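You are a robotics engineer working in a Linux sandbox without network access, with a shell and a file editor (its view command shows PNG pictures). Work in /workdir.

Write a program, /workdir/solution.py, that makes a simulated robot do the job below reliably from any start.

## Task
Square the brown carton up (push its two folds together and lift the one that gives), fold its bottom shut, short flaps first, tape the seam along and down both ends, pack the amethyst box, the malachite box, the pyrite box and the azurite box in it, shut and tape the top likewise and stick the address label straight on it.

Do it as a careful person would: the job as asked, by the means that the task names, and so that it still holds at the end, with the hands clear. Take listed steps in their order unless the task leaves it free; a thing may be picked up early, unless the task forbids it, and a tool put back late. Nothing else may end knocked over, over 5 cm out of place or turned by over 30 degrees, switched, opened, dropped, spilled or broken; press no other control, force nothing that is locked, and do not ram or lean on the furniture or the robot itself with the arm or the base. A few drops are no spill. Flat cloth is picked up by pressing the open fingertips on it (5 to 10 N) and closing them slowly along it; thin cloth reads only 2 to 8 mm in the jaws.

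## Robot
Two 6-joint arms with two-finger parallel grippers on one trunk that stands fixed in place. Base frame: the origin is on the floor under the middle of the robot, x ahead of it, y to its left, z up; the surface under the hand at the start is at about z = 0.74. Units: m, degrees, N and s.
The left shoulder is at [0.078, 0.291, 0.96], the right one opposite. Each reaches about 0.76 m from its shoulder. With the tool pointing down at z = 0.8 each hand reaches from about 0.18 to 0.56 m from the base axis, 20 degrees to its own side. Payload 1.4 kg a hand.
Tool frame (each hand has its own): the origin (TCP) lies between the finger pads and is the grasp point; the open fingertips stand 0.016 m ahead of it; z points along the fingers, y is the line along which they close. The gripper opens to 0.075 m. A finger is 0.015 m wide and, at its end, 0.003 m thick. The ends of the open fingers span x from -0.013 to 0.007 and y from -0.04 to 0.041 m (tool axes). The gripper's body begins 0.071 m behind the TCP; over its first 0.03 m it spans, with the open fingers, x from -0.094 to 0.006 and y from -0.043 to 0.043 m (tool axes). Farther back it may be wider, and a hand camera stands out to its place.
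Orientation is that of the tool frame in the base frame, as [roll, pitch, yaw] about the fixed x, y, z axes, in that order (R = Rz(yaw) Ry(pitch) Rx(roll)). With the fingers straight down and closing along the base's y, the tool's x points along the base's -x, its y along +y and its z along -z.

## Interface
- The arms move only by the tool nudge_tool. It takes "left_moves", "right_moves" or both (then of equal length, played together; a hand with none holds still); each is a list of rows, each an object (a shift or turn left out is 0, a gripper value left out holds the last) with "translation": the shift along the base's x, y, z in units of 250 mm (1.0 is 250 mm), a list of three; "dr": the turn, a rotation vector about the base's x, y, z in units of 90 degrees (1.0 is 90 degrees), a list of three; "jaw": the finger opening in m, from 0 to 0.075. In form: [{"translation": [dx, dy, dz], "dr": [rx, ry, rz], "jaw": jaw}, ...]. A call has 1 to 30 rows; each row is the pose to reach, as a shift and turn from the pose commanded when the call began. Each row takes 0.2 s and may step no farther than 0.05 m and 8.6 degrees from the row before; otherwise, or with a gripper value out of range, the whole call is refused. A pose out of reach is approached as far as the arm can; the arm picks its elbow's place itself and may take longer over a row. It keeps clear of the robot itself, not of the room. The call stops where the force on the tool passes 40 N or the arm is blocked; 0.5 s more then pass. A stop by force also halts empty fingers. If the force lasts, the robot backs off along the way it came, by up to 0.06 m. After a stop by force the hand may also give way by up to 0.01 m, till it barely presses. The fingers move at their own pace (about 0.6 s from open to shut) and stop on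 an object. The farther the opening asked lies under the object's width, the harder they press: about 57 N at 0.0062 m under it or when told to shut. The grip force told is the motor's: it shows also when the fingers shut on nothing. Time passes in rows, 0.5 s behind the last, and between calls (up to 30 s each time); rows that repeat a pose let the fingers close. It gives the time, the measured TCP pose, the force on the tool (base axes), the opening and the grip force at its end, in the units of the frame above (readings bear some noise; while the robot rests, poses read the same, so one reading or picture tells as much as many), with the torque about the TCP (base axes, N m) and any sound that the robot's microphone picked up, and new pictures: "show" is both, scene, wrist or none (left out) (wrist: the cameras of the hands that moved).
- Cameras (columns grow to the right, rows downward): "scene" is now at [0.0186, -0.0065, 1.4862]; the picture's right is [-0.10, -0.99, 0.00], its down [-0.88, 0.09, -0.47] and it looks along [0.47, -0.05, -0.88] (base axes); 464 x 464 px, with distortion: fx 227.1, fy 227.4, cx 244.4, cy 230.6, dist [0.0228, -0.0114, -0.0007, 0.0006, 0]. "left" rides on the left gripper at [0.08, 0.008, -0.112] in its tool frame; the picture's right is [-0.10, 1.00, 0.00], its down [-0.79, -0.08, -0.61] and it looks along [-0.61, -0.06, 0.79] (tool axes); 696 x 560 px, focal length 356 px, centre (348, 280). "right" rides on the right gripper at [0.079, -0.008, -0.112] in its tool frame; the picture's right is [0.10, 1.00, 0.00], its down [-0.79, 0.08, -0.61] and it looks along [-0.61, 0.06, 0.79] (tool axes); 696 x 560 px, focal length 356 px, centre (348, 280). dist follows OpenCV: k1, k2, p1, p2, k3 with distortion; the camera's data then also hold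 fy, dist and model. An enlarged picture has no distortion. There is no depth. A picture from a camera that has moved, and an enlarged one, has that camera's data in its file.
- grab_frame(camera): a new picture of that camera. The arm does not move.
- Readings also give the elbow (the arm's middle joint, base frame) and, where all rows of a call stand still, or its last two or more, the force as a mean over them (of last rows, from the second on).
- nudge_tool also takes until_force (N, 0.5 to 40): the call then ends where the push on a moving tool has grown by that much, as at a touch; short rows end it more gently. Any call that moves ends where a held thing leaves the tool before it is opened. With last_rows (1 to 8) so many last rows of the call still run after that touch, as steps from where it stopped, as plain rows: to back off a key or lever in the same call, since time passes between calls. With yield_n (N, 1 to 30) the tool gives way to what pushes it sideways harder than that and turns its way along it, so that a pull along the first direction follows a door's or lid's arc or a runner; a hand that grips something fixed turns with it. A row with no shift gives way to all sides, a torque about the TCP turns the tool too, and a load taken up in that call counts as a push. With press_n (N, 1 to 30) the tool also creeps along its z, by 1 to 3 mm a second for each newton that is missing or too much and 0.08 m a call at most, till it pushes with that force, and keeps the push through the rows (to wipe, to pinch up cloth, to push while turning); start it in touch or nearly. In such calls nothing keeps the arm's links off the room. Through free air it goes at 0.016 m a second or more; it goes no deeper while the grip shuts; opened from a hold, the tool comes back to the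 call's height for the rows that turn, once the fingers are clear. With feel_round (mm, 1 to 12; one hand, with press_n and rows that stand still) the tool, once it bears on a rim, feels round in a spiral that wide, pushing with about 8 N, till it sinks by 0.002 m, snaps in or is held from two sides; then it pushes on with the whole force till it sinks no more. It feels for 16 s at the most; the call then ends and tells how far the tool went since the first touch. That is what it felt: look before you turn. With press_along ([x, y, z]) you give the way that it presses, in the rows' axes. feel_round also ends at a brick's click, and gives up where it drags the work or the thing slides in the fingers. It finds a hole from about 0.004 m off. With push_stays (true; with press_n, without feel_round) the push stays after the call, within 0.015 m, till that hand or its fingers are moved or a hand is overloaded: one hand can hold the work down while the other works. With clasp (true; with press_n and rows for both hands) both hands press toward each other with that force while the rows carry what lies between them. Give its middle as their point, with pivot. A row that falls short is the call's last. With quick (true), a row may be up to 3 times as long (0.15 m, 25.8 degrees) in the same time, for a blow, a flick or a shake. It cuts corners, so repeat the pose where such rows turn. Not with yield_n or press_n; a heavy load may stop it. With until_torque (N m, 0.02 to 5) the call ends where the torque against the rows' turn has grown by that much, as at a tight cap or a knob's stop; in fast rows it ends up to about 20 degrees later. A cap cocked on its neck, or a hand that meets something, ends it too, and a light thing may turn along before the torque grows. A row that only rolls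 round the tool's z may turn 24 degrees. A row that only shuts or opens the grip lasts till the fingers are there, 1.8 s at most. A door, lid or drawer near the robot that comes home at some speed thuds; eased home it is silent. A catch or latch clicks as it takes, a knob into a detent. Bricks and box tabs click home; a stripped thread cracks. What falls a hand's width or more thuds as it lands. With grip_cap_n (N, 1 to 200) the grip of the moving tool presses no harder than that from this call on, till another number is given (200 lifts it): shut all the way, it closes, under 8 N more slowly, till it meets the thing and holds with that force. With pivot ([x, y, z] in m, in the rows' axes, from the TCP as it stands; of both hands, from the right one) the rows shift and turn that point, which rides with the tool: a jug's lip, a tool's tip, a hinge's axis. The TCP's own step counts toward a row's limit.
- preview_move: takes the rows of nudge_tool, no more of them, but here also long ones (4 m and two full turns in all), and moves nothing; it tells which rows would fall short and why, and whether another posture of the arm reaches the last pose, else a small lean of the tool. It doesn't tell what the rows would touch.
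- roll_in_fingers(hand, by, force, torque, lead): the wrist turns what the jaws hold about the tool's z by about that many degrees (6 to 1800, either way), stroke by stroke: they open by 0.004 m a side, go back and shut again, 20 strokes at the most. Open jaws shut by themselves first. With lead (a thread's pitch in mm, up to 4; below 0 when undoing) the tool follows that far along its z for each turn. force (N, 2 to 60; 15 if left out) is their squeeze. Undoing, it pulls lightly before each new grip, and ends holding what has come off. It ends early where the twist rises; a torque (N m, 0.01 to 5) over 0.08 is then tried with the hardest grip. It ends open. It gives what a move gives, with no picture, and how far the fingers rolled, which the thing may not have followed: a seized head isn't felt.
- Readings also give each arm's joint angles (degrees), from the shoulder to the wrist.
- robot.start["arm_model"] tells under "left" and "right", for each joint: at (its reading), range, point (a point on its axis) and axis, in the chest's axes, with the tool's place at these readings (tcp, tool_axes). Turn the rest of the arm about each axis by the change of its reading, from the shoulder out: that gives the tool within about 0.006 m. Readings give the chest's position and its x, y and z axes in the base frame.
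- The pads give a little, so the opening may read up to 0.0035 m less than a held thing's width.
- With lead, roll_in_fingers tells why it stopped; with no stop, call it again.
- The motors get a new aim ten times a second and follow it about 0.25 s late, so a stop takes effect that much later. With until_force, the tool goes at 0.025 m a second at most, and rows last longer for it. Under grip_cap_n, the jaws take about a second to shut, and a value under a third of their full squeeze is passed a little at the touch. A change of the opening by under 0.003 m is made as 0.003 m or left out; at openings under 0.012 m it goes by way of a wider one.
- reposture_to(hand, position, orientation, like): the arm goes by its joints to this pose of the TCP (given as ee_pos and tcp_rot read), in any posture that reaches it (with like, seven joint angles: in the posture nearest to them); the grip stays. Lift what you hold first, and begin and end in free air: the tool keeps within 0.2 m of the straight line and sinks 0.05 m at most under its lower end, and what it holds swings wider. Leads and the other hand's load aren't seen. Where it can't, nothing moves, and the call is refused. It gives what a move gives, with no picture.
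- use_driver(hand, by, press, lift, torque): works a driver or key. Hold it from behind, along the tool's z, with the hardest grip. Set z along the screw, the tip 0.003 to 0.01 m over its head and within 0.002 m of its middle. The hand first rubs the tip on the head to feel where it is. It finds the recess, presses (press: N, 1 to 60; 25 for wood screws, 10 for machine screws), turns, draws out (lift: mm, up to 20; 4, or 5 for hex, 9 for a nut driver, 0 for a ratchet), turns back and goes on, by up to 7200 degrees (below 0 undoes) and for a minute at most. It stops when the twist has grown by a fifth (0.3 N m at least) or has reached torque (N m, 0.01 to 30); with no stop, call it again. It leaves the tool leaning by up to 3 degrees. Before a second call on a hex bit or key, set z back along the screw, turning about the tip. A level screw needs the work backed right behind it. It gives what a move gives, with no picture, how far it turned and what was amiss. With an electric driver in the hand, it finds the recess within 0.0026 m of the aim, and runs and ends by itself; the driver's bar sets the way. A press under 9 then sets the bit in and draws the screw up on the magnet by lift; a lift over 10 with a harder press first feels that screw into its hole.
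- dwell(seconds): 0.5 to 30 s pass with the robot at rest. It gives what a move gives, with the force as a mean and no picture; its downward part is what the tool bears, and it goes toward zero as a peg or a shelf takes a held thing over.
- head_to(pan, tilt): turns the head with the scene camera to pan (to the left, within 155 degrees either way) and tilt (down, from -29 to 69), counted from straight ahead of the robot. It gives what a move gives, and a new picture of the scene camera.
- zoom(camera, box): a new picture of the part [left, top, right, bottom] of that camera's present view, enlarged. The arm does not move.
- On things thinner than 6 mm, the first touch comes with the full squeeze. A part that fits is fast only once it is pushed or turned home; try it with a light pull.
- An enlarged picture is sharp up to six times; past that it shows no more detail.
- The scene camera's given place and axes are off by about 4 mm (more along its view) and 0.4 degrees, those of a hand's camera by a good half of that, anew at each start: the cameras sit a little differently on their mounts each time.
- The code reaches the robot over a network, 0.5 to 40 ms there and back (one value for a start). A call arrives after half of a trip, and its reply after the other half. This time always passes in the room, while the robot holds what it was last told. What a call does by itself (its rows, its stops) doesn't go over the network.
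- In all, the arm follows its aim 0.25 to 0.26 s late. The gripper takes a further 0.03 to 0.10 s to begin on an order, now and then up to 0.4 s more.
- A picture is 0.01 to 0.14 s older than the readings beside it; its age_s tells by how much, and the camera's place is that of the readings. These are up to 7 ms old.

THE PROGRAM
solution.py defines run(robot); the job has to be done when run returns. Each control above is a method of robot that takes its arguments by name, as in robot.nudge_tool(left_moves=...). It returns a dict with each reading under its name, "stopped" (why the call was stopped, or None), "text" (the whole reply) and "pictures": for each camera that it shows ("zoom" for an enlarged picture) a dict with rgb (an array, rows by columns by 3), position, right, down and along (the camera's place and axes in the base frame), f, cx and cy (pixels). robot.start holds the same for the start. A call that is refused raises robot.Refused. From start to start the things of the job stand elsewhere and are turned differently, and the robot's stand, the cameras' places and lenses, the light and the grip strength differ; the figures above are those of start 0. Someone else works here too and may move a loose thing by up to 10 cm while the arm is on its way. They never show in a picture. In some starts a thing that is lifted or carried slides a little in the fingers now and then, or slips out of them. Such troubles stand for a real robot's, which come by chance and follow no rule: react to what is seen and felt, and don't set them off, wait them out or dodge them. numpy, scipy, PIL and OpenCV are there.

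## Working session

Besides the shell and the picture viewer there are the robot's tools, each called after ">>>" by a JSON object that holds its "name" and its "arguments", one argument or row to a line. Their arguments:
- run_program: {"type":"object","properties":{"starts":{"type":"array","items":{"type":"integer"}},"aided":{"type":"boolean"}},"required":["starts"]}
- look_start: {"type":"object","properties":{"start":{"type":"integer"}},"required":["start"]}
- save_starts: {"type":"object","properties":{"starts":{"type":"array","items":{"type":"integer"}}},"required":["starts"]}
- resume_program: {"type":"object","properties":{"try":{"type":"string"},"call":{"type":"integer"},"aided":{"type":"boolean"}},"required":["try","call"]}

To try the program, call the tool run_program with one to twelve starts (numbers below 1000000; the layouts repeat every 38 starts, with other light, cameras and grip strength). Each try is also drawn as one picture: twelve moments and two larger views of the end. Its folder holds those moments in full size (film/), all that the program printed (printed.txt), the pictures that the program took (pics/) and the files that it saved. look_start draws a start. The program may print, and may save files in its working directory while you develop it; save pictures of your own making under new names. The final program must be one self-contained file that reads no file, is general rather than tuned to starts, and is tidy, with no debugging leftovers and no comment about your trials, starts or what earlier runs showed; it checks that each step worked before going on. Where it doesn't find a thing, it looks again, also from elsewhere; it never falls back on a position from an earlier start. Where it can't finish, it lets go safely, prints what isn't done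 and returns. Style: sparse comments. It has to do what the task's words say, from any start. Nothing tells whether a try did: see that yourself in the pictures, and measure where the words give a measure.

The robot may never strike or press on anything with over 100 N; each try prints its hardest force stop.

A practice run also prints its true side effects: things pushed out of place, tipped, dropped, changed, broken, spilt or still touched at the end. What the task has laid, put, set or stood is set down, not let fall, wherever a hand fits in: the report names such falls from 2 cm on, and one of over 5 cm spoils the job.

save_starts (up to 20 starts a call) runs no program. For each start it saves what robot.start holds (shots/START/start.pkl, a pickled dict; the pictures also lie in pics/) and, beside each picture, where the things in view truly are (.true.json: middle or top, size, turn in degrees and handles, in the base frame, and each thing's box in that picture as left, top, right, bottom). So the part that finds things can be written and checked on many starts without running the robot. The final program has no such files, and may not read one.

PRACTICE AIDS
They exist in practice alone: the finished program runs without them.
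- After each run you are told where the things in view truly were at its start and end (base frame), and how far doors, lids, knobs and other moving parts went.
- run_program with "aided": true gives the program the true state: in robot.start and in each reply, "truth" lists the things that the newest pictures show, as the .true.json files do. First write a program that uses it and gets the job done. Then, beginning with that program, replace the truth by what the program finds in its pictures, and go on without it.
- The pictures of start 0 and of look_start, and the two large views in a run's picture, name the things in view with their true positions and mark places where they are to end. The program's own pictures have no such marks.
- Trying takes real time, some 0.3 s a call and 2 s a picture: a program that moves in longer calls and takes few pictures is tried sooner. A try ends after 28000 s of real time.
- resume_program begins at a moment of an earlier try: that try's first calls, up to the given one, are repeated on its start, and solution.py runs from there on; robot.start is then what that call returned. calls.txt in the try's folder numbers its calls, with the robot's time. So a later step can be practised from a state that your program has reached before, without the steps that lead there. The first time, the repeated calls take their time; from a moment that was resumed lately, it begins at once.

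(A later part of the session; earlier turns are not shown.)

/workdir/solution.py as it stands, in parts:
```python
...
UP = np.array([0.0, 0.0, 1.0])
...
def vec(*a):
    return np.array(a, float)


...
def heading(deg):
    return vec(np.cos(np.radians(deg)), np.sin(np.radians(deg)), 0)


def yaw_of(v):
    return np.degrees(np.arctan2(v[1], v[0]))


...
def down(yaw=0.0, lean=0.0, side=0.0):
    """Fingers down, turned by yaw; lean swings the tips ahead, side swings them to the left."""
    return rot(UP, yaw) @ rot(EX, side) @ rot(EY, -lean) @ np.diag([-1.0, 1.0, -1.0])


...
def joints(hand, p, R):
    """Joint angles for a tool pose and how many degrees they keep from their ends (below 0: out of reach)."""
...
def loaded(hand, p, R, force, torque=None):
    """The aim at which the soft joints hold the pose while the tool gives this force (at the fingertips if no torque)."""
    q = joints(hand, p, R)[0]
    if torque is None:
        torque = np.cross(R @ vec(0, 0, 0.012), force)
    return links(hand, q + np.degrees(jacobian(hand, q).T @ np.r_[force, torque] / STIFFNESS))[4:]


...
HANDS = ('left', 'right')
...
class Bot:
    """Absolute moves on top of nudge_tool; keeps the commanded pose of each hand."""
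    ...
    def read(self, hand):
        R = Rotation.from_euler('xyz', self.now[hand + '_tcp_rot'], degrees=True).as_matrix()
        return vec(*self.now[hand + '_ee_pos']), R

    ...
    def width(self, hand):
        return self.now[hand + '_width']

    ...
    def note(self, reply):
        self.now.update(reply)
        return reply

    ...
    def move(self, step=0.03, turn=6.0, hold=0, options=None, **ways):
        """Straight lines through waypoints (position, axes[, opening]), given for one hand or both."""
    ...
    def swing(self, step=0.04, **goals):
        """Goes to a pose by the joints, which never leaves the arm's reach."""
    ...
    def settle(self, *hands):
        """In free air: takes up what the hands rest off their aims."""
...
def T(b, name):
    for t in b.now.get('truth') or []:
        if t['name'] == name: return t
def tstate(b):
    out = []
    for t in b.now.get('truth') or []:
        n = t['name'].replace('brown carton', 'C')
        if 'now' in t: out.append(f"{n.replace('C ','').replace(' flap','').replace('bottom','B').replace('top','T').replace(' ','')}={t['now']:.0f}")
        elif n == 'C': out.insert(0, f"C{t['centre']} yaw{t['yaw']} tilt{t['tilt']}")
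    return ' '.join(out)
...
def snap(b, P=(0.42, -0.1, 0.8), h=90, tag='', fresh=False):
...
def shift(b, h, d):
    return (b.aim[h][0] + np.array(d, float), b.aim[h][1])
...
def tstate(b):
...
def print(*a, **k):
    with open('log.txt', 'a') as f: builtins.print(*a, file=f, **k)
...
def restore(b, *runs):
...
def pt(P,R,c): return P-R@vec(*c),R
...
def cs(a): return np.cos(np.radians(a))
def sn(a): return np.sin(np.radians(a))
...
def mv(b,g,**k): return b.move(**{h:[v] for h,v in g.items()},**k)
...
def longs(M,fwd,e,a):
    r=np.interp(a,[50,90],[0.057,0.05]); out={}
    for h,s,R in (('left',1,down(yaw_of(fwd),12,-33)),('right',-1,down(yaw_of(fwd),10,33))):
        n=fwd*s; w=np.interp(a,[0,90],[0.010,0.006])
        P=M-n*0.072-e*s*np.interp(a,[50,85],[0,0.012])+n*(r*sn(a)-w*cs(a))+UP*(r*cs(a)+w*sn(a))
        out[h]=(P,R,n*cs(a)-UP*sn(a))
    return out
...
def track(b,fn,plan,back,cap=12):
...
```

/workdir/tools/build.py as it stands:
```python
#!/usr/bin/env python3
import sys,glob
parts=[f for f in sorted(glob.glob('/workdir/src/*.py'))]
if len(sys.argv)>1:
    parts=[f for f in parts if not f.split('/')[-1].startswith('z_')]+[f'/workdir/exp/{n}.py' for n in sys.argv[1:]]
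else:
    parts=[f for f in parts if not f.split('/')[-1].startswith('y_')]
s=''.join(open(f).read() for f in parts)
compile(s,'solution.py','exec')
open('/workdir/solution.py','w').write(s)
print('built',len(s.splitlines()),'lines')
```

```bash
cd /workdir && for f in op1 op2 cl2 fl2 fl4 tp0 tp1 tp2 tp3 tp4 yw0 yw1 hf1 survey; do echo "#### $f"; cat exp/$f.py; done
```

```text
#### op1

def pt(P,R,c): return P-R@vec(*c),R
def at(b,h,c):
    p,R=b.read(h); return p+R@vec(*c)
def settle(b,goals,tol=0.0007,n=4):
    for k in range(n):
        err={h:(P-at(b,h,c)) for h,(P,c) in goals.items()}
        if all(abs(e[2])<tol for e in err.values()): break
        b.move(**{h:[shift(b,h,e*vec(0.5,0.5,0.9))] for h,e in err.items()})
    return {h:np.round((P-at(b,h,c))*1000,1) for h,(P,c) in goals.items()}
def run(robot):
    b=Bot(robot)
    b.note(robot.head_to(pan=-5,tilt=58))
    th=lambda: (T(b,'brown carton left wall') or {'now':180-T(b,'brown carton back wall')['now']})['now']
    J=0.07; RR=down(0,0,16); cR=(-0.003,-J/2,0.016); RL=down(0,0,-36); cL=(-0.003,-0.003,0.016)
    c=T(b,'brown carton'); e=heading(c['yaw']); c=vec(*c['centre'][:2],0.74)
    L=c-e*0.105; F0=c+e*0.245
    b.swing(left=(*pt(L-e*0.012+UP*0.08,RL,cL),0),right=(*pt(F0+e*0.012+UP*0.08,RR,cR),J))
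    b.move(left=[pt(L-e*0.012+UP*0.02,RL,cL)],right=[pt(F0+e*0.012+UP*0.02,RR,cR)]); 
    for z in (0.01,0.0,-0.005,-0.01,-0.015):
        b.move(left=[pt(L-e*0.012+UP*z,RL,cL)],right=[pt(F0+e*0.012+UP*z,RR,cR)],step=0.01); print(z,at(b,'left',cL),at(b,'right',cR),b.force('left'),b.force('right'))
    zl,zr=at(b,'left',cL)[2],at(b,'right',cR)[2]
    wsnap(b,'left',at(b,'left',cL),50); wsnap(b,'right',at(b,'right',cR),50)
    L[2]=zl; F0[2]=zr+0.008
    b.move(left=[pt(L-e*0.012-UP*0.004,RL,cL)],right=[pt(F0+e*0.012,RR,cR)])
    print(settle(b,dict(right=(F0+e*0.010,cR))))
    off=b.aim['right'][0]-pt(F0+e*0.010,RR,cR)[0]; print('off',off)
    def go(f,z): b.move(step=0.012,turn=4,left=[loaded('left',*pt(L,RL,cL),e*f-UP*3)],right=[loaded('right',*pt(F0+UP*(z+off[2]),RR,cR),-e*f+UP*0)])
    for f in (0,2,4,8,12,16,20):
        go(f,0); print(f,th(),at(b,'left',cL),at(b,'right',cR),b.force('left'),b.force('right'))
        if f in (4,12): wsnap(b,'left',at(b,'left',cL),50); wsnap(b,'right',at(b,'right',cR),50)
        if f>=8:
            go(f,0.02); print('  lift',f,th(),at(b,'left',cL),at(b,'right',cR),tstate(b)[:50])
            if th()>6: break
    snap(b,(0.43,-0.1,0.78),80,'end')
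#### op2

def run(robot):
    b=Bot(robot); restore(b,'028_start4')
    J=0.07; RR=down(0,0,16); cR=(-0.003,-J/2,0.016); RL=down(0,0,-36); cL=(-0.003,-0.003,0.016)
    e=-EY; L=vec(0.43,0.068,0.745); F0=vec(0.43,-0.272,0.744); C=(0.43,-0.12,0.8)
    def F(a): return F0+UP*0.14*sn(a)-e*0.14*(1-cs(a))
    for a,f in ((20,18),(30,14),(45,10),(60,7),(75,5),(92,3)):
        u=unit(L-F(a))
        b.move(step=0.012,turn=4,left=[loaded('left',*pt(L,RL,cL),e*f-UP*2)],right=[loaded('right',*pt(F(a),RR,cR),u*f)]); st(b,f'open {a}')
    s=e*0.12
    b.move(step=0.012,left=[loaded('left',*pt(L+UP*0.005+s*k,RL,cL),e*3) for k in (0,1)],right=[loaded('right',*pt(F(92)+s*k,RR,cR),u*3) for k in (0,1)])
    snap(b,C,80,'90')
    cN=(-0.003,J/2,0.016)
    N=at(b,'right',cN); N[2]=0.888; R2=down(0,0,8)
    b.move(right=[loaded('right',*pt(N,R2,cN),vec(0,2,-8))],step=0.01); st(b,'press')
    b.move(left=[pt(L+s-e*0.08+UP*0.04,RL,cL),pt(L-e*0.05+UP*0.15,RL,cL)]); st(b,'left off',['right'])
    for a in (105,120,140,160,178):
        b.move(right=[loaded('right',*pt(N+vec(0,-0.14*cs(a),0.14*(sn(a)-1)),R2,cN),vec(0,0,-7))],step=0.012); st(b,f'over {a}',['right'])
    snap(b,C,80,'flat')
    for a in (150,120,100,80):
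        b.move(right=[pt(N+vec(0,-0.14*cs(a),0.14*(sn(a)-1)+0.004),R2,cN)],step=0.012); st(b,f'back {a}',['right'])
    b.move(right=[shift(b,'right',(0,-0.03,0.05))]); snap(b,C,80,'free')
#### cl2

def run(robot):
    b=Bot(robot); restore(b,'028_start4','030_start4')
    m,e,a=tube(b); e=heading(yaw_of(e)); fwd=np.cross(UP,e); C=(0.42,-0.15,0.88)
    P=m-fwd*0.033; sig=35
    def both(P,psi,f,off=0): return {h:loaded(h,*clasp(h,P-(e if h=='left' else -e)*off,e,sig,psi),(e if h=='left' else -e)*f+UP*0.35*(f>1)) for h in HANDS}
    g=both(P+UP*0.1,-35,0,0.04); b.swing(**{h:(*g[h],0) for h in g})
    mv(b,both(P,-35,0,0.015)); b.settle(*HANDS); st(b,'pre')
    mv(b,both(P,-35,3.5),step=0.01); st(b,'clasp')
    P=P+fwd*0.03
    for z,psi in ((0.06,-35),(0.11,-25),(0.11,-5),(0.078,-5)):
        mv(b,both(P+UP*z,psi,3.5),step=0.015,turn=5); print(z,psi,tube(b),th(b))
    mv(b,both(P+UP*z,psi,0,0.03),step=0.01); snap(b,C,70,'free',True)
    H={h:vec(*T(b,f'brown carton {h} bottom flap')['pivot']) for h in HANDS}; e=unit(H['right']-H['left']); fwd=np.cross(UP,e); n={'left':e,'right':-e}
    sh=lambda a:{h:fold_pose(H[h]-fwd*0.02,n[h],a,down(yaw_of(fwd),8,-15*SIDE[h]),h=h) for h in HANDS}
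    g=sh(-25); b.move(**{h:[(b.aim[h][0]+UP*0.04,b.aim[h][1]),g[h]] for h in g}); b.settle(*HANDS)
    for a in (0,20,40,60,80,100,120,140):
        mv(b,sh(a),step=0.01); st(b,f'{a}')
        if a in (60,140): snap(b,C,70,'',True)
    b.move(**{h:[shift(b,h,UP*0.04),shift(b,h,UP*0.11-n[h]*0.06)] for h in HANDS},step=0.01); snap(b,C,70,'free',True)
#### fl2

def run(robot):
    b=Bot(robot); restore(b,'028_start4','030_start4','035_start4'); C=(0.42,-0.15,0.88)
    H={h:vec(*T(b,f'brown carton {h} bottom flap')['pivot']) for h in HANDS}; e=unit(H['right']-H['left']); fwd=np.cross(UP,e); n={'left':e,'right':-e}
    cc=(-0.003,0,0.013)
    def P(h,a,r): return H[h]-fwd*0.025+n[h]*(r*sn(a)-0.006*cs(a))+UP*(r*cs(a)+0.006*sn(a))
    def sh(a,f,r=0.056):
        return {h:loaded(h,*pt(P(h,a,r),down(yaw_of(fwd),8,-np.interp(a,[90,140],[22,0])*SIDE[h]),cc),(n[h]*cs(a)-UP*sn(a))*f) for h in HANDS}
    def log(tag):
        s=''
        for h in HANDS:
            d=at(b,h,cc)-H[h]; s+=f' {h[0]} in {d@n[h]*1000:.0f} up {d[2]*1000:.0f} F({b.force(h)@n[h]:.0f},{b.force(h)[2]:.0f})'
        print(tag,s,tstate(b)[:75])
    g=sh(-20,0); b.move(**{h:[(b.aim[h][0]+UP*0.04,b.aim[h][1]),g[h]] for h in g}); b.settle(*HANDS)
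    for a,f in ((0,1),(2,2),(5,3),(12,4),(25,4),(40,4),(60,4),(80,4),(100,4),(120,4),(135,4),(150,4),(160,5)):
        mv(b,sh(a,f,np.interp(a,[110,150],[0.056,0.045])),step=0.01); log(f'{a} {f}')
    snap(b,C,70,'',True)
    for k in range(2):
        for a,f in ((130,0),(110,0),(90,0),(70,0),(50,0),(100,2),(130,3),(155,4)):
            mv(b,sh(a,f,0.047),step=0.01); log(f'{a} {f}')
    for a,f in ((130,0),(100,0),(70,0),(40,0)): mv(b,sh(a,f,0.047),step=0.01); log(f'{a} {f}')
    b.move(**{h:[shift(b,h,UP*0.04),shift(b,h,UP*0.06-n[h]*0.06)] for h in HANDS},step=0.01); snap(b,C,70,'free',True)
#### fl4

cc=(-0.003,0,0.013)
def longs(M,fwd,e,a):
    r=np.interp(a,[50,90],[0.057,0.05]); out={}
    for h,s,R in (('left',1,down(yaw_of(fwd),12,-33)),('right',-1,down(yaw_of(fwd),10,33))):
        n=fwd*s; w=np.interp(a,[0,90],[0.010,0.006])
        P=M-n*0.072-e*s*np.interp(a,[50,85],[0,0.012])+n*(r*sn(a)-w*cs(a))+UP*(r*cs(a)+w*sn(a))
        out[h]=(P,R,n*cs(a)-UP*sn(a))
    return out
def aims(g,f): return {h:loaded(h,*pt(P,R,cc),d*f[h]) for h,(P,R,d) in g.items()}
def run(robot):
    b=Bot(robot); restore(b,'028_start4','030_start4','035_start4','036_start4'); C=(0.42,-0.15,0.88)
    M,fwd,e=carton(b); print(M,fwd); f=dict(left=0,right=0)
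    g=aims(longs(M,fwd,e,-20),f); b.swing(**{h:(p+UP*0.05,R) for h,(p,R) in g.items()}); mv(b,g); b.settle(*HANDS)
    for a,f0 in ((-5,0),(3,2),(12,4),(24,5),(36,5),(48,5),(60,5),(72,5),(82,5),(90,5)):
        g=longs(M,fwd,e,a); f={h:max(f[h],f0) for h in f}
        for k in range(3):
            mv(b,aims(g,f),step=0.012)
            err={h:(P-at(b,h,cc))@d for h,(P,R,d) in g.items()}
            print(a,*[f'{h[0]} f{f[h]:.1f} lag{err[h]*1000:.0f} {np.round((at(b,h,cc)-g[h][0])*1000)}' for h in f],tstate(b)[:80])
            if a>0: f={h:np.clip(f[h]+100*err[h],0,12) for h in f}
            if max(err.values())<0.008: break
    snap(b,C,70,'',True)
    for a,k in ((80,0.7),(65,0.4),(50,0),(25,0)): mv(b,aims(longs(M,fwd,e,a),{h:f[h]*k for h in f}),step=0.01); print(a,tstate(b))
    b.move(left=[shift(b,'left',UP*0.03-e*0.08)],right=[shift(b,'right',UP*0.03+e*0.08)]); snap(b,C,70,'',True)
    G0=rot(UP,10); P0=vec(0.464,-0.406,0.769)+G0@ROLLER; G1=rot(UP,52); P1=P0+G0@(ROLL-ROLLER)-G1@(ROLL-ROLLER)+vec(0,-0.02,0)
    p,R=held(P0,G0,GA); b.move(right=[(p+UP*0.2,R,0.06)]); b.move(right=[(p+UP*0.04,R)]); b.settle('right'); b.move(right=[(p,R)],step=0.015); b.grip('right',0,5)
    b.move(right=[gaim(P0+UP*0.012,G0,g=GA),gaim(P1+UP*0.012,G1,g=GA),held(P1,G1,GA)],step=0.015); b.grip('right',0.06,4); gunst(b,'turned')
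    b.move(right=[shift(b,'right',UP*0.09)])
    p,R=held(P1,G1); b.swing(right=(p+UP*0.09,R)); b.move(right=[(p+UP*0.04,R)]); b.settle('right'); b.move(right=[(p,R)],step=0.015); b.grip('right',0,5)
    b.move(right=[gaim(P1+UP*0.01,G1),gaim(P1+UP*0.15,G1)],step=0.02); gunst(b,'up')
    G=gunframe(-e,5); P=M+e*0.17-UP*0.04
    b.swing(right=gaim(P,G)); snap(b,(0.42,-0.25,0.92),90,'',True); gunst(b,'ready')
#### tp0

ROLLER=vec(0.142,-0.051,0); ROLL=vec(0.037,0.0075,0); WEIGHT=4.5; COM=vec(0.02,-0.005,-0.003)
GB=(vec(-0.055,-0.017,0.0),down(0,12)@rot(UP,180)); GA=(vec(-0.07,-0.017,0.0),down(0,20))
def gunframe(t,phi):
    d=-UP; gx=cs(phi)*d+sn(phi)*t; gy=sn(phi)*d-cs(phi)*t
    return np.column_stack([gx,gy,np.cross(gx,gy)])
def held(P,G,g=GB): return P+G@(g[0]-ROLLER),G@g[1]
def roller(b,g=GB):
    p,R=b.read('right'); G=R@g[1].T
    return p-G@(g[0]-ROLLER)
def gaim(P,G,push=(0,0,0),g=GB,w=WEIGHT):
    p,R=held(P,G,g); f=vec(*push)
    return loaded('right',p,R,f+UP*w,np.cross(P-p,f)+np.cross(P+G@(COM-ROLLER)-p,UP*w))
def gunst(b,tag):
    g=T(b,'red tape gun')
    print(f'[{tag}]','roller',np.round(roller(b)*1000),'F',np.round(b.force('right')),g and (g['centre'],g['yaw'],g['tilt']),tstate(b)[:75],b.now.get('stopped') or '')
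def carton(b,end='bottom'):
    H={w:vec(*T(b,f'brown carton {w} {end} flap')['pivot']) for w in ('front','back')}
    fwd=unit((H['back']-H['front'])*vec(1,1,0)); return (H['back']+H['front'])/2,fwd,np.cross(fwd,UP)
#### tp1

RR=0.0115
def lhold(M,fwd,e,s,z,gap,F,lean=40):
    R=down(yaw_of(e),lean); P=M+e*s+UP*z
    return (*loaded('left',*pt(P,R,(-0.003,0,0.015)),vec(*F)),gap)
def lwhere(b): return at(b,'left',(-0.003,0,0.015))
#### tp2

def run(robot):
    b=Bot(robot); restore(b,'038_start4'); C=(0.42,-0.2,0.9)
    M,fwd,e=carton(b); print(M,fwd); t=-e
    b.swing(right=gaim(M+e*0.22+UP*0.08,gunframe(t,5)))
    b.move(right=[gaim(M+e*0.15-UP*0.04,gunframe(t,5))]); gunst(b,'ready')
    b.swing(left=lhold(M,fwd,e,-0.01,0.09,0.06,(0,0,0))); b.move(left=[lhold(M,fwd,e,-0.01,0.06,0.06,(0,0,0))]); b.settle('left')
    for z,gap,f in ((0.046,0.06,0),(0.036,0.052,6),(0.024,0.044,11),(0.012,0.038,13),(0.004,0.036,15),(0.002,0.036,17)):
        b.move(left=[lhold(M,fwd,e,-0.01,z,gap,-UP*f)],step=0.008); print(z,f,np.round((lwhere(b)-M)*1000),tstate(b)[:85])
    snap(b,C,70,'held',True)
    M,fwd,e=carton(b); print(M,fwd); t=-e
    def go(s,z,phi,push,n=1,tag=''):
        P=M+e*s+UP*z; F=e*push[0]+UP*push[1]
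        b.move(right=[gaim(P,gunframe(t,phi),F)],left=[lhold(M,fwd,e,-0.01,0.002,0.036,-UP*17-e*push[0])],step=0.008)
        d=roller(b)-M; print(tag,s,z,phi,push,'-> roller',np.round([d@e*1000,d@fwd*1000,d[2]*1000]),'F',np.round(b.force('right')),'left',np.round((lwhere(b)-M)*1000),tstate(b)[:75])
    w=0.109+RR; top=0.004+RR
    go(w+0.01,-0.04,5,(0,0)); go(w,-0.04,5,(-2,0)); go(w,-0.04,5,(-6,0)); snap(b,C,70,'wall',True)
    go(w,-0.02,5,(-6,1)); go(w,0.0,5,(-6,2)); snap(b,C,70,'up',True)
    go(0.109+RR*0.7,0.004+RR*0.7,0,(-5,-3)); go(0.109,top,-5,(-2,-7)); go(0.08,top,-10,(-2,-8)); go(0.05,top,-10,(-2,-8)); snap(b,C,70,'top',True)
    print([ (x['name'],x) for x in b.now['truth'] if 'tape' in x['name']])
#### tp3

def run(robot):
    b=Bot(robot); restore(b,'038_start4','039_start4'); C=(0.42,-0.14,0.9)
    M,fwd,e=carton(b); print(M,fwd); t=-e
    for z,f in ((0.004,8),(0.01,0),(0.04,0)):
        b.move(left=[lhold(M,fwd,e,-0.01,z,0.036,-UP*f)],step=0.015); print(z,f,tstate(b)[:85])
    b.swing(left=(vec(0.36,0.3,1.0),down(-10,20)))
    snap(b,C,70,'free',True)
    def go(s,z,phi,push,n=1,tag=''):
        P=M+e*s+UP*z; F=e*push[0]+UP*push[1]
        b.move(right=[gaim(P,gunframe(t,phi),F)],step=0.008)
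        d=roller(b)-M; print(tag,round(s,3),round(z,3),phi,push,'-> roller',np.round([d@e*1000,d@fwd*1000,d[2]*1000]),'F',np.round(b.force('right')),tstate(b)[:78],b.now.get('sound') or '')
    w=0.109+RR; top=0.004+RR
    for s,phi in ((0.02,-15),(-0.02,-25),(-0.06,-40),(-0.09,-55),(-0.10,-60)): go(s,top,phi,(0,-6))
    snap(b,C,70,'end',True)
    for s,z,p in ((-0.109,top,(0,-3)),(-0.118,0.012,(0,-1)),(-w,0.0,(0,0)),(-w,-0.02,(0.5,0)),(-w,-0.04,(1,0))): go(s,z,-60,p)
    snap(b,C,70,'down',True)
    for phi in (-50,-40,-30,-20): go(-w-0.026*max(0,sn(phi+42)),-0.04,phi,(1,0))
    snap(b,C,70,'cut',True)
    go(-w-0.05,-0.04,-20,(0,0)); snap(b,C,70,'off',True)
    go(-w-0.05,0.08,-20,(0,0)); go(0.25,0.1,0,(0,0))
    b.swing(left=viewpose((0.38,0.17,0.98),(0.41,-0.05,0.88))); wsnap(b,'left',M-e*0.11,150); snap(b,C,70,'done',True)
#### tp4

def run(robot):
    b=Bot(robot); restore(b,'041_start4'); C=(0.42,-0.2,0.9)
    M,fwd,e=carton(b); fwd,e=-fwd,-e; print(M,fwd); t=-e
    b.swing(right=gaim(M+e*0.22+UP*0.1,gunframe(t,5)))
    b.move(right=[gaim(M+e*0.145-UP*0.04,gunframe(t,5))]); gunst(b,'ready')
    lh=lambda z,F: (*loaded('left',*pt(M-e*0.03+UP*z,down(-55,35),(-0.003,0,0.015)),vec(*F)),0.04)
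    b.swing(left=lh(0.05,(0,0,0))); b.settle('left'); b.move(left=[lh(0.005,(0,0,0)),lh(0.004,-UP*12)],step=0.015)
    def go(s,z,phi,push,n=1,tag=''):
        P=M+e*s+UP*z; F=e*push[0]+UP*push[1]
        b.move(right=[gaim(P,gunframe(t,phi),F)],left=[lh(0.004,-UP*12)],step=0.008)
        d=roller(b)-M; print(tag,s,z,phi,push,'-> roller',np.round([d@e*1000,d@fwd*1000,d[2]*1000]),'F',np.round(b.force('right')),'left',np.round((lwhere(b)-M)*1000),tstate(b)[:35])
    w=0.109+RR; top=0.004+RR
    go(w,-0.04,5,(-1,0)); go(w,-0.04,5,(-3,0)); go(w,-0.025,5,(-3,0)); go(w,-0.01,5,(-3,0)); go(w,-0.002,5,(-2.5,0));
    go(0.109+RR*0.7,0.004+RR*0.7,5,(-1,-2)); go(0.109,top,5,(0,-4)); go(0.07,top,5,(0,-5)); go(0.07,top+0.02,5,(0,0)); 
    b.move(right=[gaim(M+e*0.2+UP*0.1,gunframe(t,5))],left=[lh(0.004,(0,0,0)),lh(0.05,(0,0,0))])
    gun_down(b)
    b.swing(right=viewpose(M+e*0.26-fwd*0.1+UP*0.06,M+e*0.11+fwd*0.02-UP*0.07)); wsnap(b,'right',M+e*0.11-UP*0.04,150); snap(b,C,70,'',True)
#### yw0

def cheek(h,M,yaw,r,f=0,depth=0.022):
    """left hand on the wall at -heading(yaw), right hand on the opposite one"""
    n=heading(yaw); s=1 if h=='left' else -1; k=-yaw
    f3=lambda *v: np.interp(k,[0,90,180],v)
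    R=down(f3(0,-10,0),f3(33,18,25),f3(-33,-35,-47)) if h=='left' else down(0,f3(5,10,33),33)
    P=M-n*s*(r+0.006)-UP*depth
    return (*loaded(h,*pt(P,R,(-0.003,0,0.013)),n*s*f),0)
def cheeks(*a,**k): return {h:cheek(h,*a,**k) for h in HANDS}
def quarter(b,M,yaw,r,M2,yaw2):
    g=cheeks(M,yaw,r+0.025); b.swing(**{h:(p+UP*0.045,R,j) for h,(p,R,j) in g.items()}); mv(b,g); b.settle(*HANDS)
    mv(b,cheeks(M,yaw,r),step=0.015); mv(b,cheeks(M,yaw,r,3),step=0.015); st(b,'clasped')
    ws=[cheeks(M+(M2-M)*k,yaw+(yaw2-yaw)*k,r,3) for k in np.linspace(0,1,28)[1:]]
    b.move(**{h:[w[h] for w in ws] for h in HANDS},turn=7); st(b,'turned')
    mv(b,cheeks(M2,yaw2,r+0.02),step=0.015); b.move(**{h:[shift(b,h,UP*0.045)] for h in HANDS}); st(b,'free')
G0=rot(UP,10); P0=vec(0.464,-0.406,0.769)+G0@ROLLER; G1=rot(UP,52); P1=P0+G0@(ROLL-ROLLER)-G1@(ROLL-ROLLER)+vec(0,-0.02,0)
def gun_down(b):
    b.swing(right=gaim(P1+UP*0.2,G1)); b.move(right=[gaim(P1+UP*0.02,G1)]); b.move(right=[gaim(P1+UP*0.002,G1),held(P1,G1)],step=0.008); b.grip('right',0.06,4); gunst(b,'laid')
    b.move(right=[shift(b,'right',UP*0.2)])
def gun_up(b):
    p,R=held(P1,G1); b.swing(right=(p+UP*0.2,R,0.06)); b.move(right=[(p+UP*0.04,R)]); b.settle('right'); b.move(right=[(p,R)],step=0.015); b.grip('right',0,5)
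    b.move(right=[gaim(P1+UP*0.01,G1),gaim(P1+UP*0.19,G1)],step=0.025); gunst(b,'up')
#### yw1

def run(robot):
    b=Bot(robot); restore(b,'038_start4','039_start4','040_start4'); C=(0.42,-0.16,0.88)
    M,fwd,e=carton(b); print(M,fwd); M=M+UP*0.004; y=yaw_of(fwd)
    b.move(left=[shift(b,'left',vec(0,0.05,0.1))])
    gun_down(b)
    W=vec(0.41,-0.14,M[2])
    quarter(b,M,y,0.074,W,-180); snap(b,C,70,'q1',True)
    M,fwd,e=carton(b); print(M,fwd); M=M+UP*0.004
    b.move(**{h:[shift(b,h,EY*0.1*SIDE[h])] for h in HANDS}); b.swing(left=viewpose((0.38,0.2,0.98),(0.41,-0.03,0.88))); wsnap(b,'left',M+EY*0.11,150)
    b.move(left=[shift(b,'left',vec(0,0.02,0.12))]); gun_up(b)
#### hf1

def run(robot):
    b=Bot(robot); restore(b,'041_start4','042_start4'); C=(0.42,-0.16,0.85)
    M,fwd,e=carton(b); fwd,e=-fwd,-e; print(M,fwd)
    b.move(right=[shift(b,'right',UP*0.1+e*0.03)],left=[shift(b,'left',UP*0.03-e*0.1)])
    P=vec(M[0],M[1],0.803)-fwd*0.015
    def g(P,e,psi,f,out=0):
        r={}
        for h in HANDS:
            n=e if h=='left' else -e
            p,R=clasp(h,P,e,35,psi); r[h]=(*loaded(h,p-n*out,R,n*f),0)
        return r
    b.swing(**g(P+UP*0.14,e,-40,0,0.03)); mv(b,g(P,e,-40,0,0.02)); b.settle(*HANDS)
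    mv(b,g(P,e,-40,0),step=0.01); mv(b,g(P,e,-40,3.5),step=0.01); ts(b,'clasp')
    W=vec(0.40,-0.14,0.895); e2=-EY
    mv(b,g(P+UP*0.09,e,-40,3.5),step=0.015); ts(b,'lift')
    mv(b,g(W,e2,-40,3.5),step=0.015); ts(b,'mid')
    for psi in (-25,-10,0):
        mv(b,g(W,e2,psi,3.5),hold=3); ts(b,str(psi)); snap(b,C,70,'',True)
    mv(b,g(W-UP*0.045,e2,0,3.5),step=0.01); ts(b,'down')
    mv(b,g(W-UP*0.045,e2,0,0,0.02),step=0.01); ts(b,'open'); b.move(**{h:[shift(b,h,UP*0.08+EY*SIDE[h]*0.06)] for h in HANDS}); snap(b,C,70,'',True)
#### survey

def run(robot):
    b=Bot(robot)
    q=vec(-75,-15,125,62,90,-30)
    b.swing(left=links('left',q)[4:],right=links('right',q)[4:])
    st(b,'park')
    r=b.note(robot.head_to(pan=-10,tilt=58))
    out={'scene':r['pictures']['scene'],'truth':r['truth'],'zooms':[]}
    for P in ((0.45,0.2,0.75),(0.43,-0.15,0.75),(0.42,-0.48,0.75)):
        u,v=dproj(out['scene'],P); h=78
        r=robot.zoom(camera='scene',box=[int(u-h),int(v-h),int(u+h),int(v+h)])
        out['zooms'].append((r['pictures']['zoom'],r['truth']))
    pickle.dump(out,open('survey.pkl','wb'))
```

```bash
cd /workdir && ls runs | tail -30 | tr '\n' ' '; cut -c1-190 runs/036_start4/log.txt | head -60; echo; cut -c1-150 runs/045_start4/log.txt | head -40
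```

```text
017_start4 018_start4 019_start4 020_start4 021_start4 022_start4 023_start4 024_start4 025_start4 026_start4 027_start4 028_start4 029_start4 030_start4 031_start4 032_start4 033_start4 034_start4 034_start45 035_start4 036_start4 037_start4 038_start4 039_start4 040_start4 041_start4 042_start4 043_start4 044_start4 045_start4 0 1  l in -3 up 63 F(-3,-2) r in -4 up 56 F(-1,0) C[0.347, -0.163, 0.859] y-84 t90 W 84/84/96 B(l/r/f/b) 2/2/0/0 T(l/r/f/b) 1
2 2  l in 0 up 64 F(2,1) r in -2 up 57 F(-2,1) C[0.347, -0.164, 0.859] y-84 t90 W 84/84/96 B(l/r/f/b) 5/4/0/0 T(l/r/f/b) 1
5 3  l in 3 up 64 F(-1,-0) r in 1 up 57 F(-3,0) C[0.347, -0.163, 0.859] y-84 t90 W 84/84/96 B(l/r/f/b) 7/7/0/0 T(l/r/f/b) 1
12 4  l in 9 up 63 F(-5,-3) r in 7 up 55 F(-4,2) C[0.347, -0.163, 0.859] y-84 t90 W 84/84/96 B(l/r/f/b) 13/12/0/0 T(l/r/f/b)
25 4  l in 18 up 60 F(-6,1) r in 15 up 54 F(-5,2) C[0.347, -0.163, 0.859] y-84 t90 W 84/84/96 B(l/r/f/b) 22/21/0/0 T(l/r/f/b)
40 4  l in 29 up 53 F(-7,1) r in 27 up 48 F(-5,6) C[0.347, -0.163, 0.859] y-84 t90 W 84/84/96 B(l/r/f/b) 35/35/-1/-1 T(l/r/f/
60 4  l in 42 up 41 F(-5,3) r in 41 up 35 F(-4,3) C[0.347, -0.163, 0.859] y-84 t90 W 85/85/95 B(l/r/f/b) 53/55/-2/-2 T(l/r/f/
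80 4  l in 51 up 21 F(3,6) r in 49 up 19 F(-1,3) C[0.347, -0.164, 0.859] y-84 t90 W 87/87/93 B(l/r/f/b) 76/75/-2/-2 T(l/r/f/
100 4  l in 51 up -3 F(3,5) r in 51 up -4 F(1,3) C[0.347, -0.164, 0.859] y-84 t90 W 87/87/93 B(l/r/f/b) 102/102/-2/-2 T(l/r/
120 4  l in 45 up -20 F(-6,0) r in 45 up -20 F(1,4) C[0.347, -0.164, 0.859] y-84 t90 W 87/87/93 B(l/r/f/b) 120/122/-2/-2 T(l/r/
   !! reach left -4 [48. 72. 15. 92. 97. 52.]
135 4  l in 36 up -30 F(5,2) r in 37 up -29 F(1,2) C[0.347, -0.164, 0.859] y-84 t90 W 87/87/93 B(l/r/f/b) 135/135/-2/? T(l/r/f
   !! reach left -3 [48. 68. 22. 89. 98. 52.]
150 4  l in 26 up -36 F(0,-0) r in 28 up -35 F(2,2) C[0.347, -0.164, 0.859] y-84 t90 W 87/87/93 B(l/r/f/b) 147/147/-2/? T(l/r/f
   !! reach left 2 [47. 64. 32. 86. 99. 51.]
160 5  l in 10 up -43 F(9,2) r in 15 up -40 F(3,-0) C[0.346, -0.164, 0.859] y-84 t90 W 87/87/93 B(l/r/f/b) 167/163/-2/? T(l/r/f
[] t=74.7 |l tip[385 -65 857] e[4 -23 6] a5 F[5 -8 2] w0 |r tip[402 -252 860] e[2 16 3] a3 F[-1 3 -0] w0 
      C[0.346, -0.164, 0.859] y-84 t90 W 87/87/93 B(l/r/f/b) 167/163/-2/? T(l/r/f/b) 1/-0/1/?
   !! reach left 1 [48. 62. 30. 79. 94. 53.]
130 0  l in 42 up -17 F(-5,0) r in 41 up -25 F(1,1) C[0.346, -0.164, 0.859] y-85 t90 W 87/87/93 B(l/r/f/b) 122/130/-2/-2 T(l/r/
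110 0  l in 49 up -7 F(5,1) r in 48 up -12 F(1,-1) C[0.346, -0.164, 0.859] y-85 t90 W 87/87/93 B(l/r/f/b) 110/112/-2/-2 T(l/r/
90 0  l in 48 up 8 F(2,1) r in 45 up 4 F(-1,0) C[0.346, -0.165, 0.859] y-85 t90 W 87/87/93 B(l/r/f/b) 94/95/-2/-2 T(l/r/f/
70 0  l in 44 up 20 F(4,-0) r in 41 up 18 F(1,-2) C[0.346, -0.165, 0.859] y-85 t90 W 87/87/93 B(l/r/f/b) 94/95/-2/-2 T(l/r/f/
50 0  l in 33 up 35 F(-0,-1) r in 31 up 32 F(0,-1) C[0.346, -0.165, 0.859] y-85 t90 W 87/87/93 B(l/r/f/b) 94/95/-2/-2 T(l/r/f/
100 2  l in 40 up -0 F(-1,2) r in 40 up -1 F(-2,2) C[0.346, -0.165, 0.859] y-85 t90 W 87/87/93 B(l/r/f/b) 103/102/-2/-2 T(l/r/
   !! reach left 2 [48. 63. 31. 82. 95. 52.]
130 3  l in 32 up -20 F(-4,1) r in 33 up -23 F(-1,2) C[0.346, -0.165, 0.859] y-85 t90 W 87/87/93 B(l/r/f/b) 132/132/-2/-2 T(l/r/
   !! reach left 2 [47. 63. 31. 83. 96. 52.]
155 4  l in 16 up -37 F(5,2) r in 19 up -36 F(3,3) C[0.346, -0.165, 0.859] y-85 t90 W 87/87/93 B(l/r/f/b) 160/156/-2/? T(l/r/f
   !! reach left 1 [48. 62. 30. 79. 94. 53.]
130 0  l in 43 up -20 F(-4,0) r in 42 up -26 F(0,0) C[0.346, -0.165, 0.859] y-85 t90 W 87/87/93 B(l/r/f/b) 124/130/-2/-2 T(l/r/
110 0  l in 50 up -6 F(6,3) r in 48 up -11 F(1,0) C[0.346, -0.165, 0.859] y-85 t90 W 87/87/93 B(l/r/f/b) 109/110/-2/-2 T(l/r/
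90 0  l in 50 up 7 F(3,-0) r in 47 up 5 F(-1,-1) C[0.346, -0.165, 0.859] y-85 t90 W 87/87/93 B(l/r/f/b) 93/93/-2/-2 T(l/r/f/
70 0  l in 43 up 20 F(1,0) r in 41 up 20 F(1,-1) C[0.346, -0.165, 0.859] y-85 t90 W 87/87/93 B(l/r/f/b) 93/93/-2/-2 T(l/r/f/
50 0  l in 35 up 35 F(-3,-2) r in 32 up 33 F(1,-0) C[0.346, -0.165, 0.859] y-85 t90 W 87/87/93 B(l/r/f/b) 93/93/-2/-2 T(l/r/f/
100 2  l in 40 up -1 F(-6,-0) r in 42 up -2 F(0,1) C[0.346, -0.165, 0.859] y-85 t90 W 87/87/93 B(l/r/f/b) 104/102/-2/-2 T(l/r/
   !! reach left 2 [48. 63. 31. 82. 95. 52.]
130 3  l in 32 up -22 F(-2,1) r in 33 up -24 F(1,2) C[0.346, -0.165, 0.859] y-85 t90 W 87/87/93 B(l/r/f/b) 136/133/-2/-2 T(l/r/
   !! reach left 2 [47. 63. 31. 83. 96. 52.]
155 4  l in 16 up -36 F(6,1) r in 19 up -37 F(2,2) C[0.346, -0.165, 0.859] y-85 t90 W 87/87/93 B(l/r/f/b) 161/157/-2/? T(l/r/f
   !! reach left 1 [48. 62. 30. 79. 94. 53.]
130 0  l in 44 up -16 F(-3,1) r in 41 up -26 F(-0,2) C[0.346, -0.165, 0.859] y-85 t90 W 87/87/93 B(l/r/f/b) 120/130/-2/-2 T(l/r/
100 0  l in 49 up 1 F(5,2) r in 48 up -3 F(0,1) C[0.346, -0.165, 0.859] y-84 t90 W 87/87/93 B(l/r/f/b) 101/102/-2/-2 T(l/r/
70 0  l in 44 up 24 F(5,1) r in 42 up 20 F(-1,-1) C[0.346, -0.165, 0.859] y-84 t90 W 87/87/93 B(l/r/f/b) 98/98/-2/-2 T(l/r/f/
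40 0  l in 28 up 42 F(3,1) r in 26 up 38 F(0,-2) C[0.346, -0.165, 0.859] y-84 t90 W 87/87/93 B(l/r/f/b) 98/98/-2/-2 T(l/r/f/
[free] t=101.5 |l tip[384 -24 1001] e[1 -2 1] a1 F[4 -4 2] w0 |r tip[404 -302 1001] e[-2 -1 1] a1 F[-4 0 -2] w0 
      C[0.346, -0.165, 0.859] y-84 t90 W 87/87/93 B(l/r/f/b) 98/98/-2/-2 T(l/r/f/b) 1/-0/?/?

-5 l f0.0 lag2 r f0.0 lag1 C[0.319, -0.139, 0.79] y89 t90 W 90/90/90   2/1/1/1
5 l f2.0 lag-1 r f2.0 lag-2 C[0.318, -0.138, 0.79] y89 t90 W 90/90/90   5/5/1/1
20 l f3.5 lag3 r f3.5 lag2 C[0.319, -0.138, 0.79] y90 t90 W 90/90/90   15/16/1/1
40 l f4.0 lag1 r f4.0 lag1 C[0.319, -0.138, 0.79] y90 t90 W 90/90/90   36/39/1/1
60 l f4.1 lag-1 r f4.1 lag-0 C[0.319, -0.138, 0.79] y90 t90 W 90/90/90   58/61/1/1
80 l f4.1 lag-3 r f4.1 lag-2 C[0.319, -0.138, 0.79] y90 t90 W 90/90/90   81/84/1/1
100 l f4.0 lag-4 r f4.0 lag-3 C[0.319, -0.138, 0.79] y90 t90 W 90/90/90   104/105/1/1
118 l f4.0 lag-4 r f4.0 lag-4 C[0.319, -0.138, 0.79] y90 t90 W 90/90/90   122/120/1/1
135 l f4.0 lag-12 r f4.0 lag-5 C[0.319, -0.138, 0.79] y90 t90 W 90/90/90   140/145/1/1
[] t=355.1 |l tip[367 -61 796] e[6 -16 8] a5 F[3 -4 3] w0 |r tip[364 -210 801] e[7 11 4] a3 F[-0 2 3] w0 
      C[0.319, -0.138, 0.79] y90 t90 W 90/90/90 B(l/r/f/b) 90/?/90/90 T(l/r/f/b) 140/145/1/1
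115  123/119/1/1
95  102/105/1/1
70  78/78/1/1
40  73/75/1/1
[] t=360.7 |l tip[368 -62 932] e[1 2 -7] a1 F[-1 0 -2] w0 |r tip[365 -213 933] e[-1 0 -6] a1 F[-2 -0 -2] w0 
      C[0.319, -0.138, 0.79] y90 t90 W 90/90/90 B(l/r/f/b) 90/?/90/90 T(l/r/f/b) 73/75/1/1
-5 l f0.0 lag3 r f0.0 lag0 C[0.319, -0.138, 0.79] y89 t90 W 90/90/90   73/75/1/1
3 l f2.0 lag2 r f2.0 lag-3 C[0.318, -0.136, 0.79] y88 t90 W 90/90/90   73/75/7/8
12 l f4.0 lag6 r f4.0 lag1 C[0.319, -0.135, 0.79] y86 t90 W 90/90/90   73/75/9/10
24 l f5.0 lag15 r f5.0 lag13 C[0.32, -0.134, 0.79] y85 t90 W 90/90/90 B  73/75/9/11
24 l f6.5 lag14 r f6.3 lag12 C[0.32, -0.134, 0.79] y85 t90 W 90/90/90 B  73/75/10/11
36 l f7.9 lag22 r f7.5 lag23 C[0.321, -0.135, 0.79] y84 t90 W 90/90/90   73/76/10/11
36 l f10.1 lag22 r f9.7 lag22 C[0.321, -0.135, 0.79] y84 t90 W 90/90/90   73/76/10/11
48 l f12.0 lag29 r f11.9 lag27 C[0.321, -0.135, 0.79] y84 t90 W 90/90/90   74/76/10/11
48 l f12.0 lag29 r f12.0 lag27 C[0.321, -0.135, 0.79] y84 t90 W 90/90/90   74/76/11/12
60 l f12.0 lag37 r f12.0 lag34 C[0.321, -0.135, 0.79] y84 t90 W 90/90/90   74/76/11/12
60 l f12.0 lag36 r f12.0 lag33 C[0.321, -0.135, 0.79] y84 t90 W 90/90/90   74/76/11/12
75 l f12.0 lag41 r f12.0 lag33 C[0.322, -0.135, 0.79] y84 t90 W 90/90/90   75/76/12/12
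75 l f12.0 lag41 r f12.0 lag33 C[0.322, -0.135, 0.79] y84 t90 W 90/90/90   75/76/12/12
90 l f12.0 lag40 r f12.0 lag29 C[0.322, -0.135, 0.79] y84 t90 W 90/90/90   75/76/12/12
90 l f12.0 lag39 r f12.0 lag26 C[0.322, -0.135, 0.79] y84 t90 W 90/90/90   76/76/12/12
[] t=382.0 |l tip[318 -132 882] e[-20 -50 104] a17 F[-12 7 28] w0 |r tip[474 -153 869] e[79 18 60] a20 F[9 0 14] w0 
      C[0.322, -0.135, 0.79] y84 t90 W 90/90/90 B(l/r/f/b) 90/?/90/90 T(l/r/f/b) 76/76/12/12
80  76/76/13/12
65  76/76/13/13
50  76/76/13/13
25  76/76/12/10
[] t=388.7 |l tip[339 -60 937] e[2 -0 -5] a0 F[2 -3 -0] w0 |r tip[443 -215 936] e[-3 3 -6] a1 F[-2 -0 -1] w0 
      C[0.34, -0.084, 0.79] y44 t90 W 90/?/90 B(l/r/f/b) 90/90/90/90 T(l/r/f/b) 73/75/1/1
```

```bash
cd /workdir && cat > exp/fl7.py <<'EOF'

def pinch_aims(M,fwd,e,a,f):
    out={}
    r=np.interp(a,[30,80,125],[0.056,0.046,0.042])
    for h,s in (('left',1),('right',-1)):
        n=e*s; w=0.006; R=down(yaw_of(fwd),14,-s*np.interp(a,[30,110],[24,4]))
        P=M-UP*0.004-n*0.106-fwd*0.0+n*(r*sn(a)-w*cs(a))+UP*(r*cs(a)+w*sn(a))+fwd*0.012
        out[h]=(*loaded(h,*pt(P,R,(-0.003,-s*0.039,0.013)),(n*cs(a)-UP*sn(a))*f),0.075)
    return out
def run(robot):
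    b=Bot(robot); restore(b,'044_start4'); M=vec(0.391,-0.139,0.839); fwd=heading(-1); e=np.cross(fwd,UP)
    top=lambda: tstate(b)[:42]+tstate(b).split('T(l/r/f/b)')[1]
    g=pinch_aims(M,fwd,e,-20,0); b.swing(**{h:(p+UP*0.04,R,j) for h,(p,R,j) in g.items()}); mv(b,g); b.settle(*HANDS)
    for a,f in ((-5,0),(5,2),(20,3.5),(40,4),(60,4.5),(80,5),(100,5),(125,5)):
        mv(b,pinch_aims(M,fwd,e,a,f),step=0.012); print(a,top())
    snap(b,(0.4,-0.14,0.85),70,'',True)
    def over(z,j,f): return {h:(*loaded(h,*pt(M-UP*z-e*s*0.102+fwd*0.012,down(yaw_of(fwd),14,-s*4),(-0.003,0,0.013)),-UP*f),j) for h,s in (('left',1),('right',-1))}
    for j in (0.055,0.04,0.028,0.02,0.014):
        mv(b,over(0.028,j,3),hold=2); print(j,top(),b.width('left'),b.width('right'),b.now['left_grasp_force'],b.now['right_grasp_force'])
    snap(b,(0.4,-0.14,0.85),70,'',True)
    mv(b,over(0.028,0.075,1),hold=3); print('open',top())
    for a in (110,90,70): mv(b,pinch_aims(M,fwd,e,a,0),step=0.008); print(a,top())
    b.move(**{h:[shift(b,h,UP*0.06)] for h in HANDS}); b.note(b.robot.dwell(seconds=3)); snap(b,(0.4,-0.14,0.85),70,'',True)
    track(b,lambda a:longs(M,fwd,e,a),((-5,0),(3,2),(12,4),(24,5),(36,6),(48,6),(60,6),(75,6),(90,6)),((80,0.7),(65,0.4),(50,0),(25,0)),cap=9)
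    b.move(left=[shift(b,'left',UP*0.06)],right=[shift(b,'right',UP*0.06)]); snap(b,(0.4,-0.14,0.85),70,'',True)
EOF
tools/build.py op0 tp0 fl5 fl7 && cat > /tmp/c.py <<'EOF'
exec(open('/workdir/solution.py').read())
import builtins; print=builtins.print
M=vec(0.391,-0.139,0.839); fwd=heading(-1); e=np.cross(fwd,UP)
for a in (-20,0,40,80,125):
    g=pinch_aims(M,fwd,e,a,4); print(a,{h:round(joints(h,*v[:2])[1]) for h,v in g.items()})
EOF
python3 /tmp/c.py
```

```text
built 480 lines
-20 {'left': 61, 'right': 44}
0 {'left': 59, 'right': 45}
40 {'left': 56, 'right': 50}
80 {'left': 45, 'right': 55}
125 {'left': 39, 'right': 57}
```

>>> {"name": "resume_program", "arguments": {
  "try": "044_start4",
  "call": 275,
  "aided": true
}}

```text
start 4: the program ran to its end; ended at 389 s after 50 calls; force stops 0; side effects: none; picture: runs/046_start4/film.png
truly, at the start (base frame, m): brown carton middle [0.43, -0.035, 0.742], turned -90.0 degrees; amethyst box middle [0.335, 0.172, 0.757], turned -85.0 degrees; brown carton inside top [0.387, -0.035, 0.813], turned -90.0 degrees; malachite box middle [0.328, 0.37, 0.757], turned -53.0 degrees; pyrite box middle [0.577, 0.111, 0.757], turned 16.0 degrees; azurite box middle [0.462, 0.319, 0.757], turned -9.0 degrees; address label middle [0.56, 0.22, 0.815], turned -90.0 degrees; brown carton left bottom flap middle [0.35, 0.0, 0.748], turned to 0.0 degrees (shut 90.0, open 0.0); brown carton front bottom flap middle [0.346, -0.035, 0.742], turned to 0.0 degrees (shut 90.0, open 0.0); brown carton left wall middle [0.429, 0.0, 0.748], turned to 2.0 degrees (shut 90.0, open 0.0); brown carton back bottom flap middle [0.346, -0.175, 0.751], turned to 0.0 degrees (shut 90.0, open 0.0); brown carton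 back wall middle [0.43, -0.175, 0.751], turned to 178.0 degrees (shut 90.0, open 0.0); brown carton left top flap middle [0.509, 0.0, 0.748], turned to 0.0 degrees (shut 90.0, open 0.0); brown carton front top flap middle [0.513, -0.035, 0.742], turned to 0.0 degrees (shut 90.0, open 0.0); label feeder middle [0.586, 0.22, 0.777], turned -90.0 degrees; brown carton back top flap middle [0.513, -0.175, 0.751], turned to 0.0 degrees (shut 90.0, open 0.0)
truly, at the end (base frame, m): brown carton middle [0.319, -0.146, 0.79], turned 92.0 degrees; amethyst box middle [0.335, 0.172, 0.757], turned -85.0 degrees; pyrite box middle [0.577, 0.111, 0.757], turned 16.0 degrees; address label middle [0.56, 0.22, 0.815], turned -90.0 degrees; brown carton front top flap middle [0.344, -0.146, 0.864], turned to 42.9 degrees (shut 90.0, open 0.0); brown carton back top flap middle [0.437, -0.141, 0.862], turned to 46.8 degrees (shut 90.0, open 0.0); brown carton right top flap middle [0.389, -0.072, 0.836], turned to 87.1 degrees (shut 90.0, open 0.0); brown carton left top flap middle [0.393, -0.214, 0.836], turned to 86.8 degrees (shut 90.0, open 0.0); brown carton back wall middle [0.463, -0.14, 0.79], turned to 90.8 degrees (shut 90.0, open 0.0); brown carton right wall middle [0.388, -0.036, 0.79], turned to 89.2 degrees (shut 90.0, open 0.0); brown carton left wall middle [0.395, -0.25, 0.79], turned to 89.2 degrees (shut 90.0, open 0.0); brown carton front bottom flap middle [0.355, -0.145, 0.742], turned to 90.2 degrees (shut 90.0, open 0.0); brown carton back bottom flap middle [0.427, -0.141, 0.742], turned to 90.2 degrees (shut 90.0, open 0.0); brown carton right bottom flap middle [0.389, -0.072, 0.746], turned to 89.9 degrees (shut 90.0, open 0.0); brown carton left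 bottom flap middle [0.393, -0.214, 0.746], turned to 89.9 degrees (shut 90.0, open 0.0); red tape gun middle [0.478, -0.448, 0.769], turned 53.0 degrees
truly, parts that move: brown carton left bottom flap turns from 90 (shut) to 0 (open) degrees: 0 at the start, 0 to 90 on the way, 89.9 at the end; brown carton front bottom flap turns from 90 (shut) to 0 (open) degrees: 0 at the start, 0 to 90.3 on the way, 90.2 at the end; brown carton left wall turns from 90 (shut) to 0 (open) degrees: 2 at the start, 2 to 89.5 on the way, 89.2 at the end; brown carton back bottom flap turns from 90 (shut) to 0 (open) degrees: 0 at the start, 0 to 90.3 on the way, 90.2 at the end; brown carton back wall turns from 90 (shut) to 0 (open) degrees: 178 at the start, 90.5 to 178 on the way, 90.8 at the end; brown carton left top flap turns from 90 (shut) to 0 (open) degrees: 0 at the start, 0 to 148.8 on the way, 86.8 at the end; brown carton front top flap turns from 90 (shut) to 0 (open) degrees: 0 at the start, 0 to 84.8 on the way, 42.9 at the end; brown carton back top flap turns from 90 (shut) to 0 (open) degrees: 0 at the start, -4.9 to 90.3 on the way, 46.8 at the end
```

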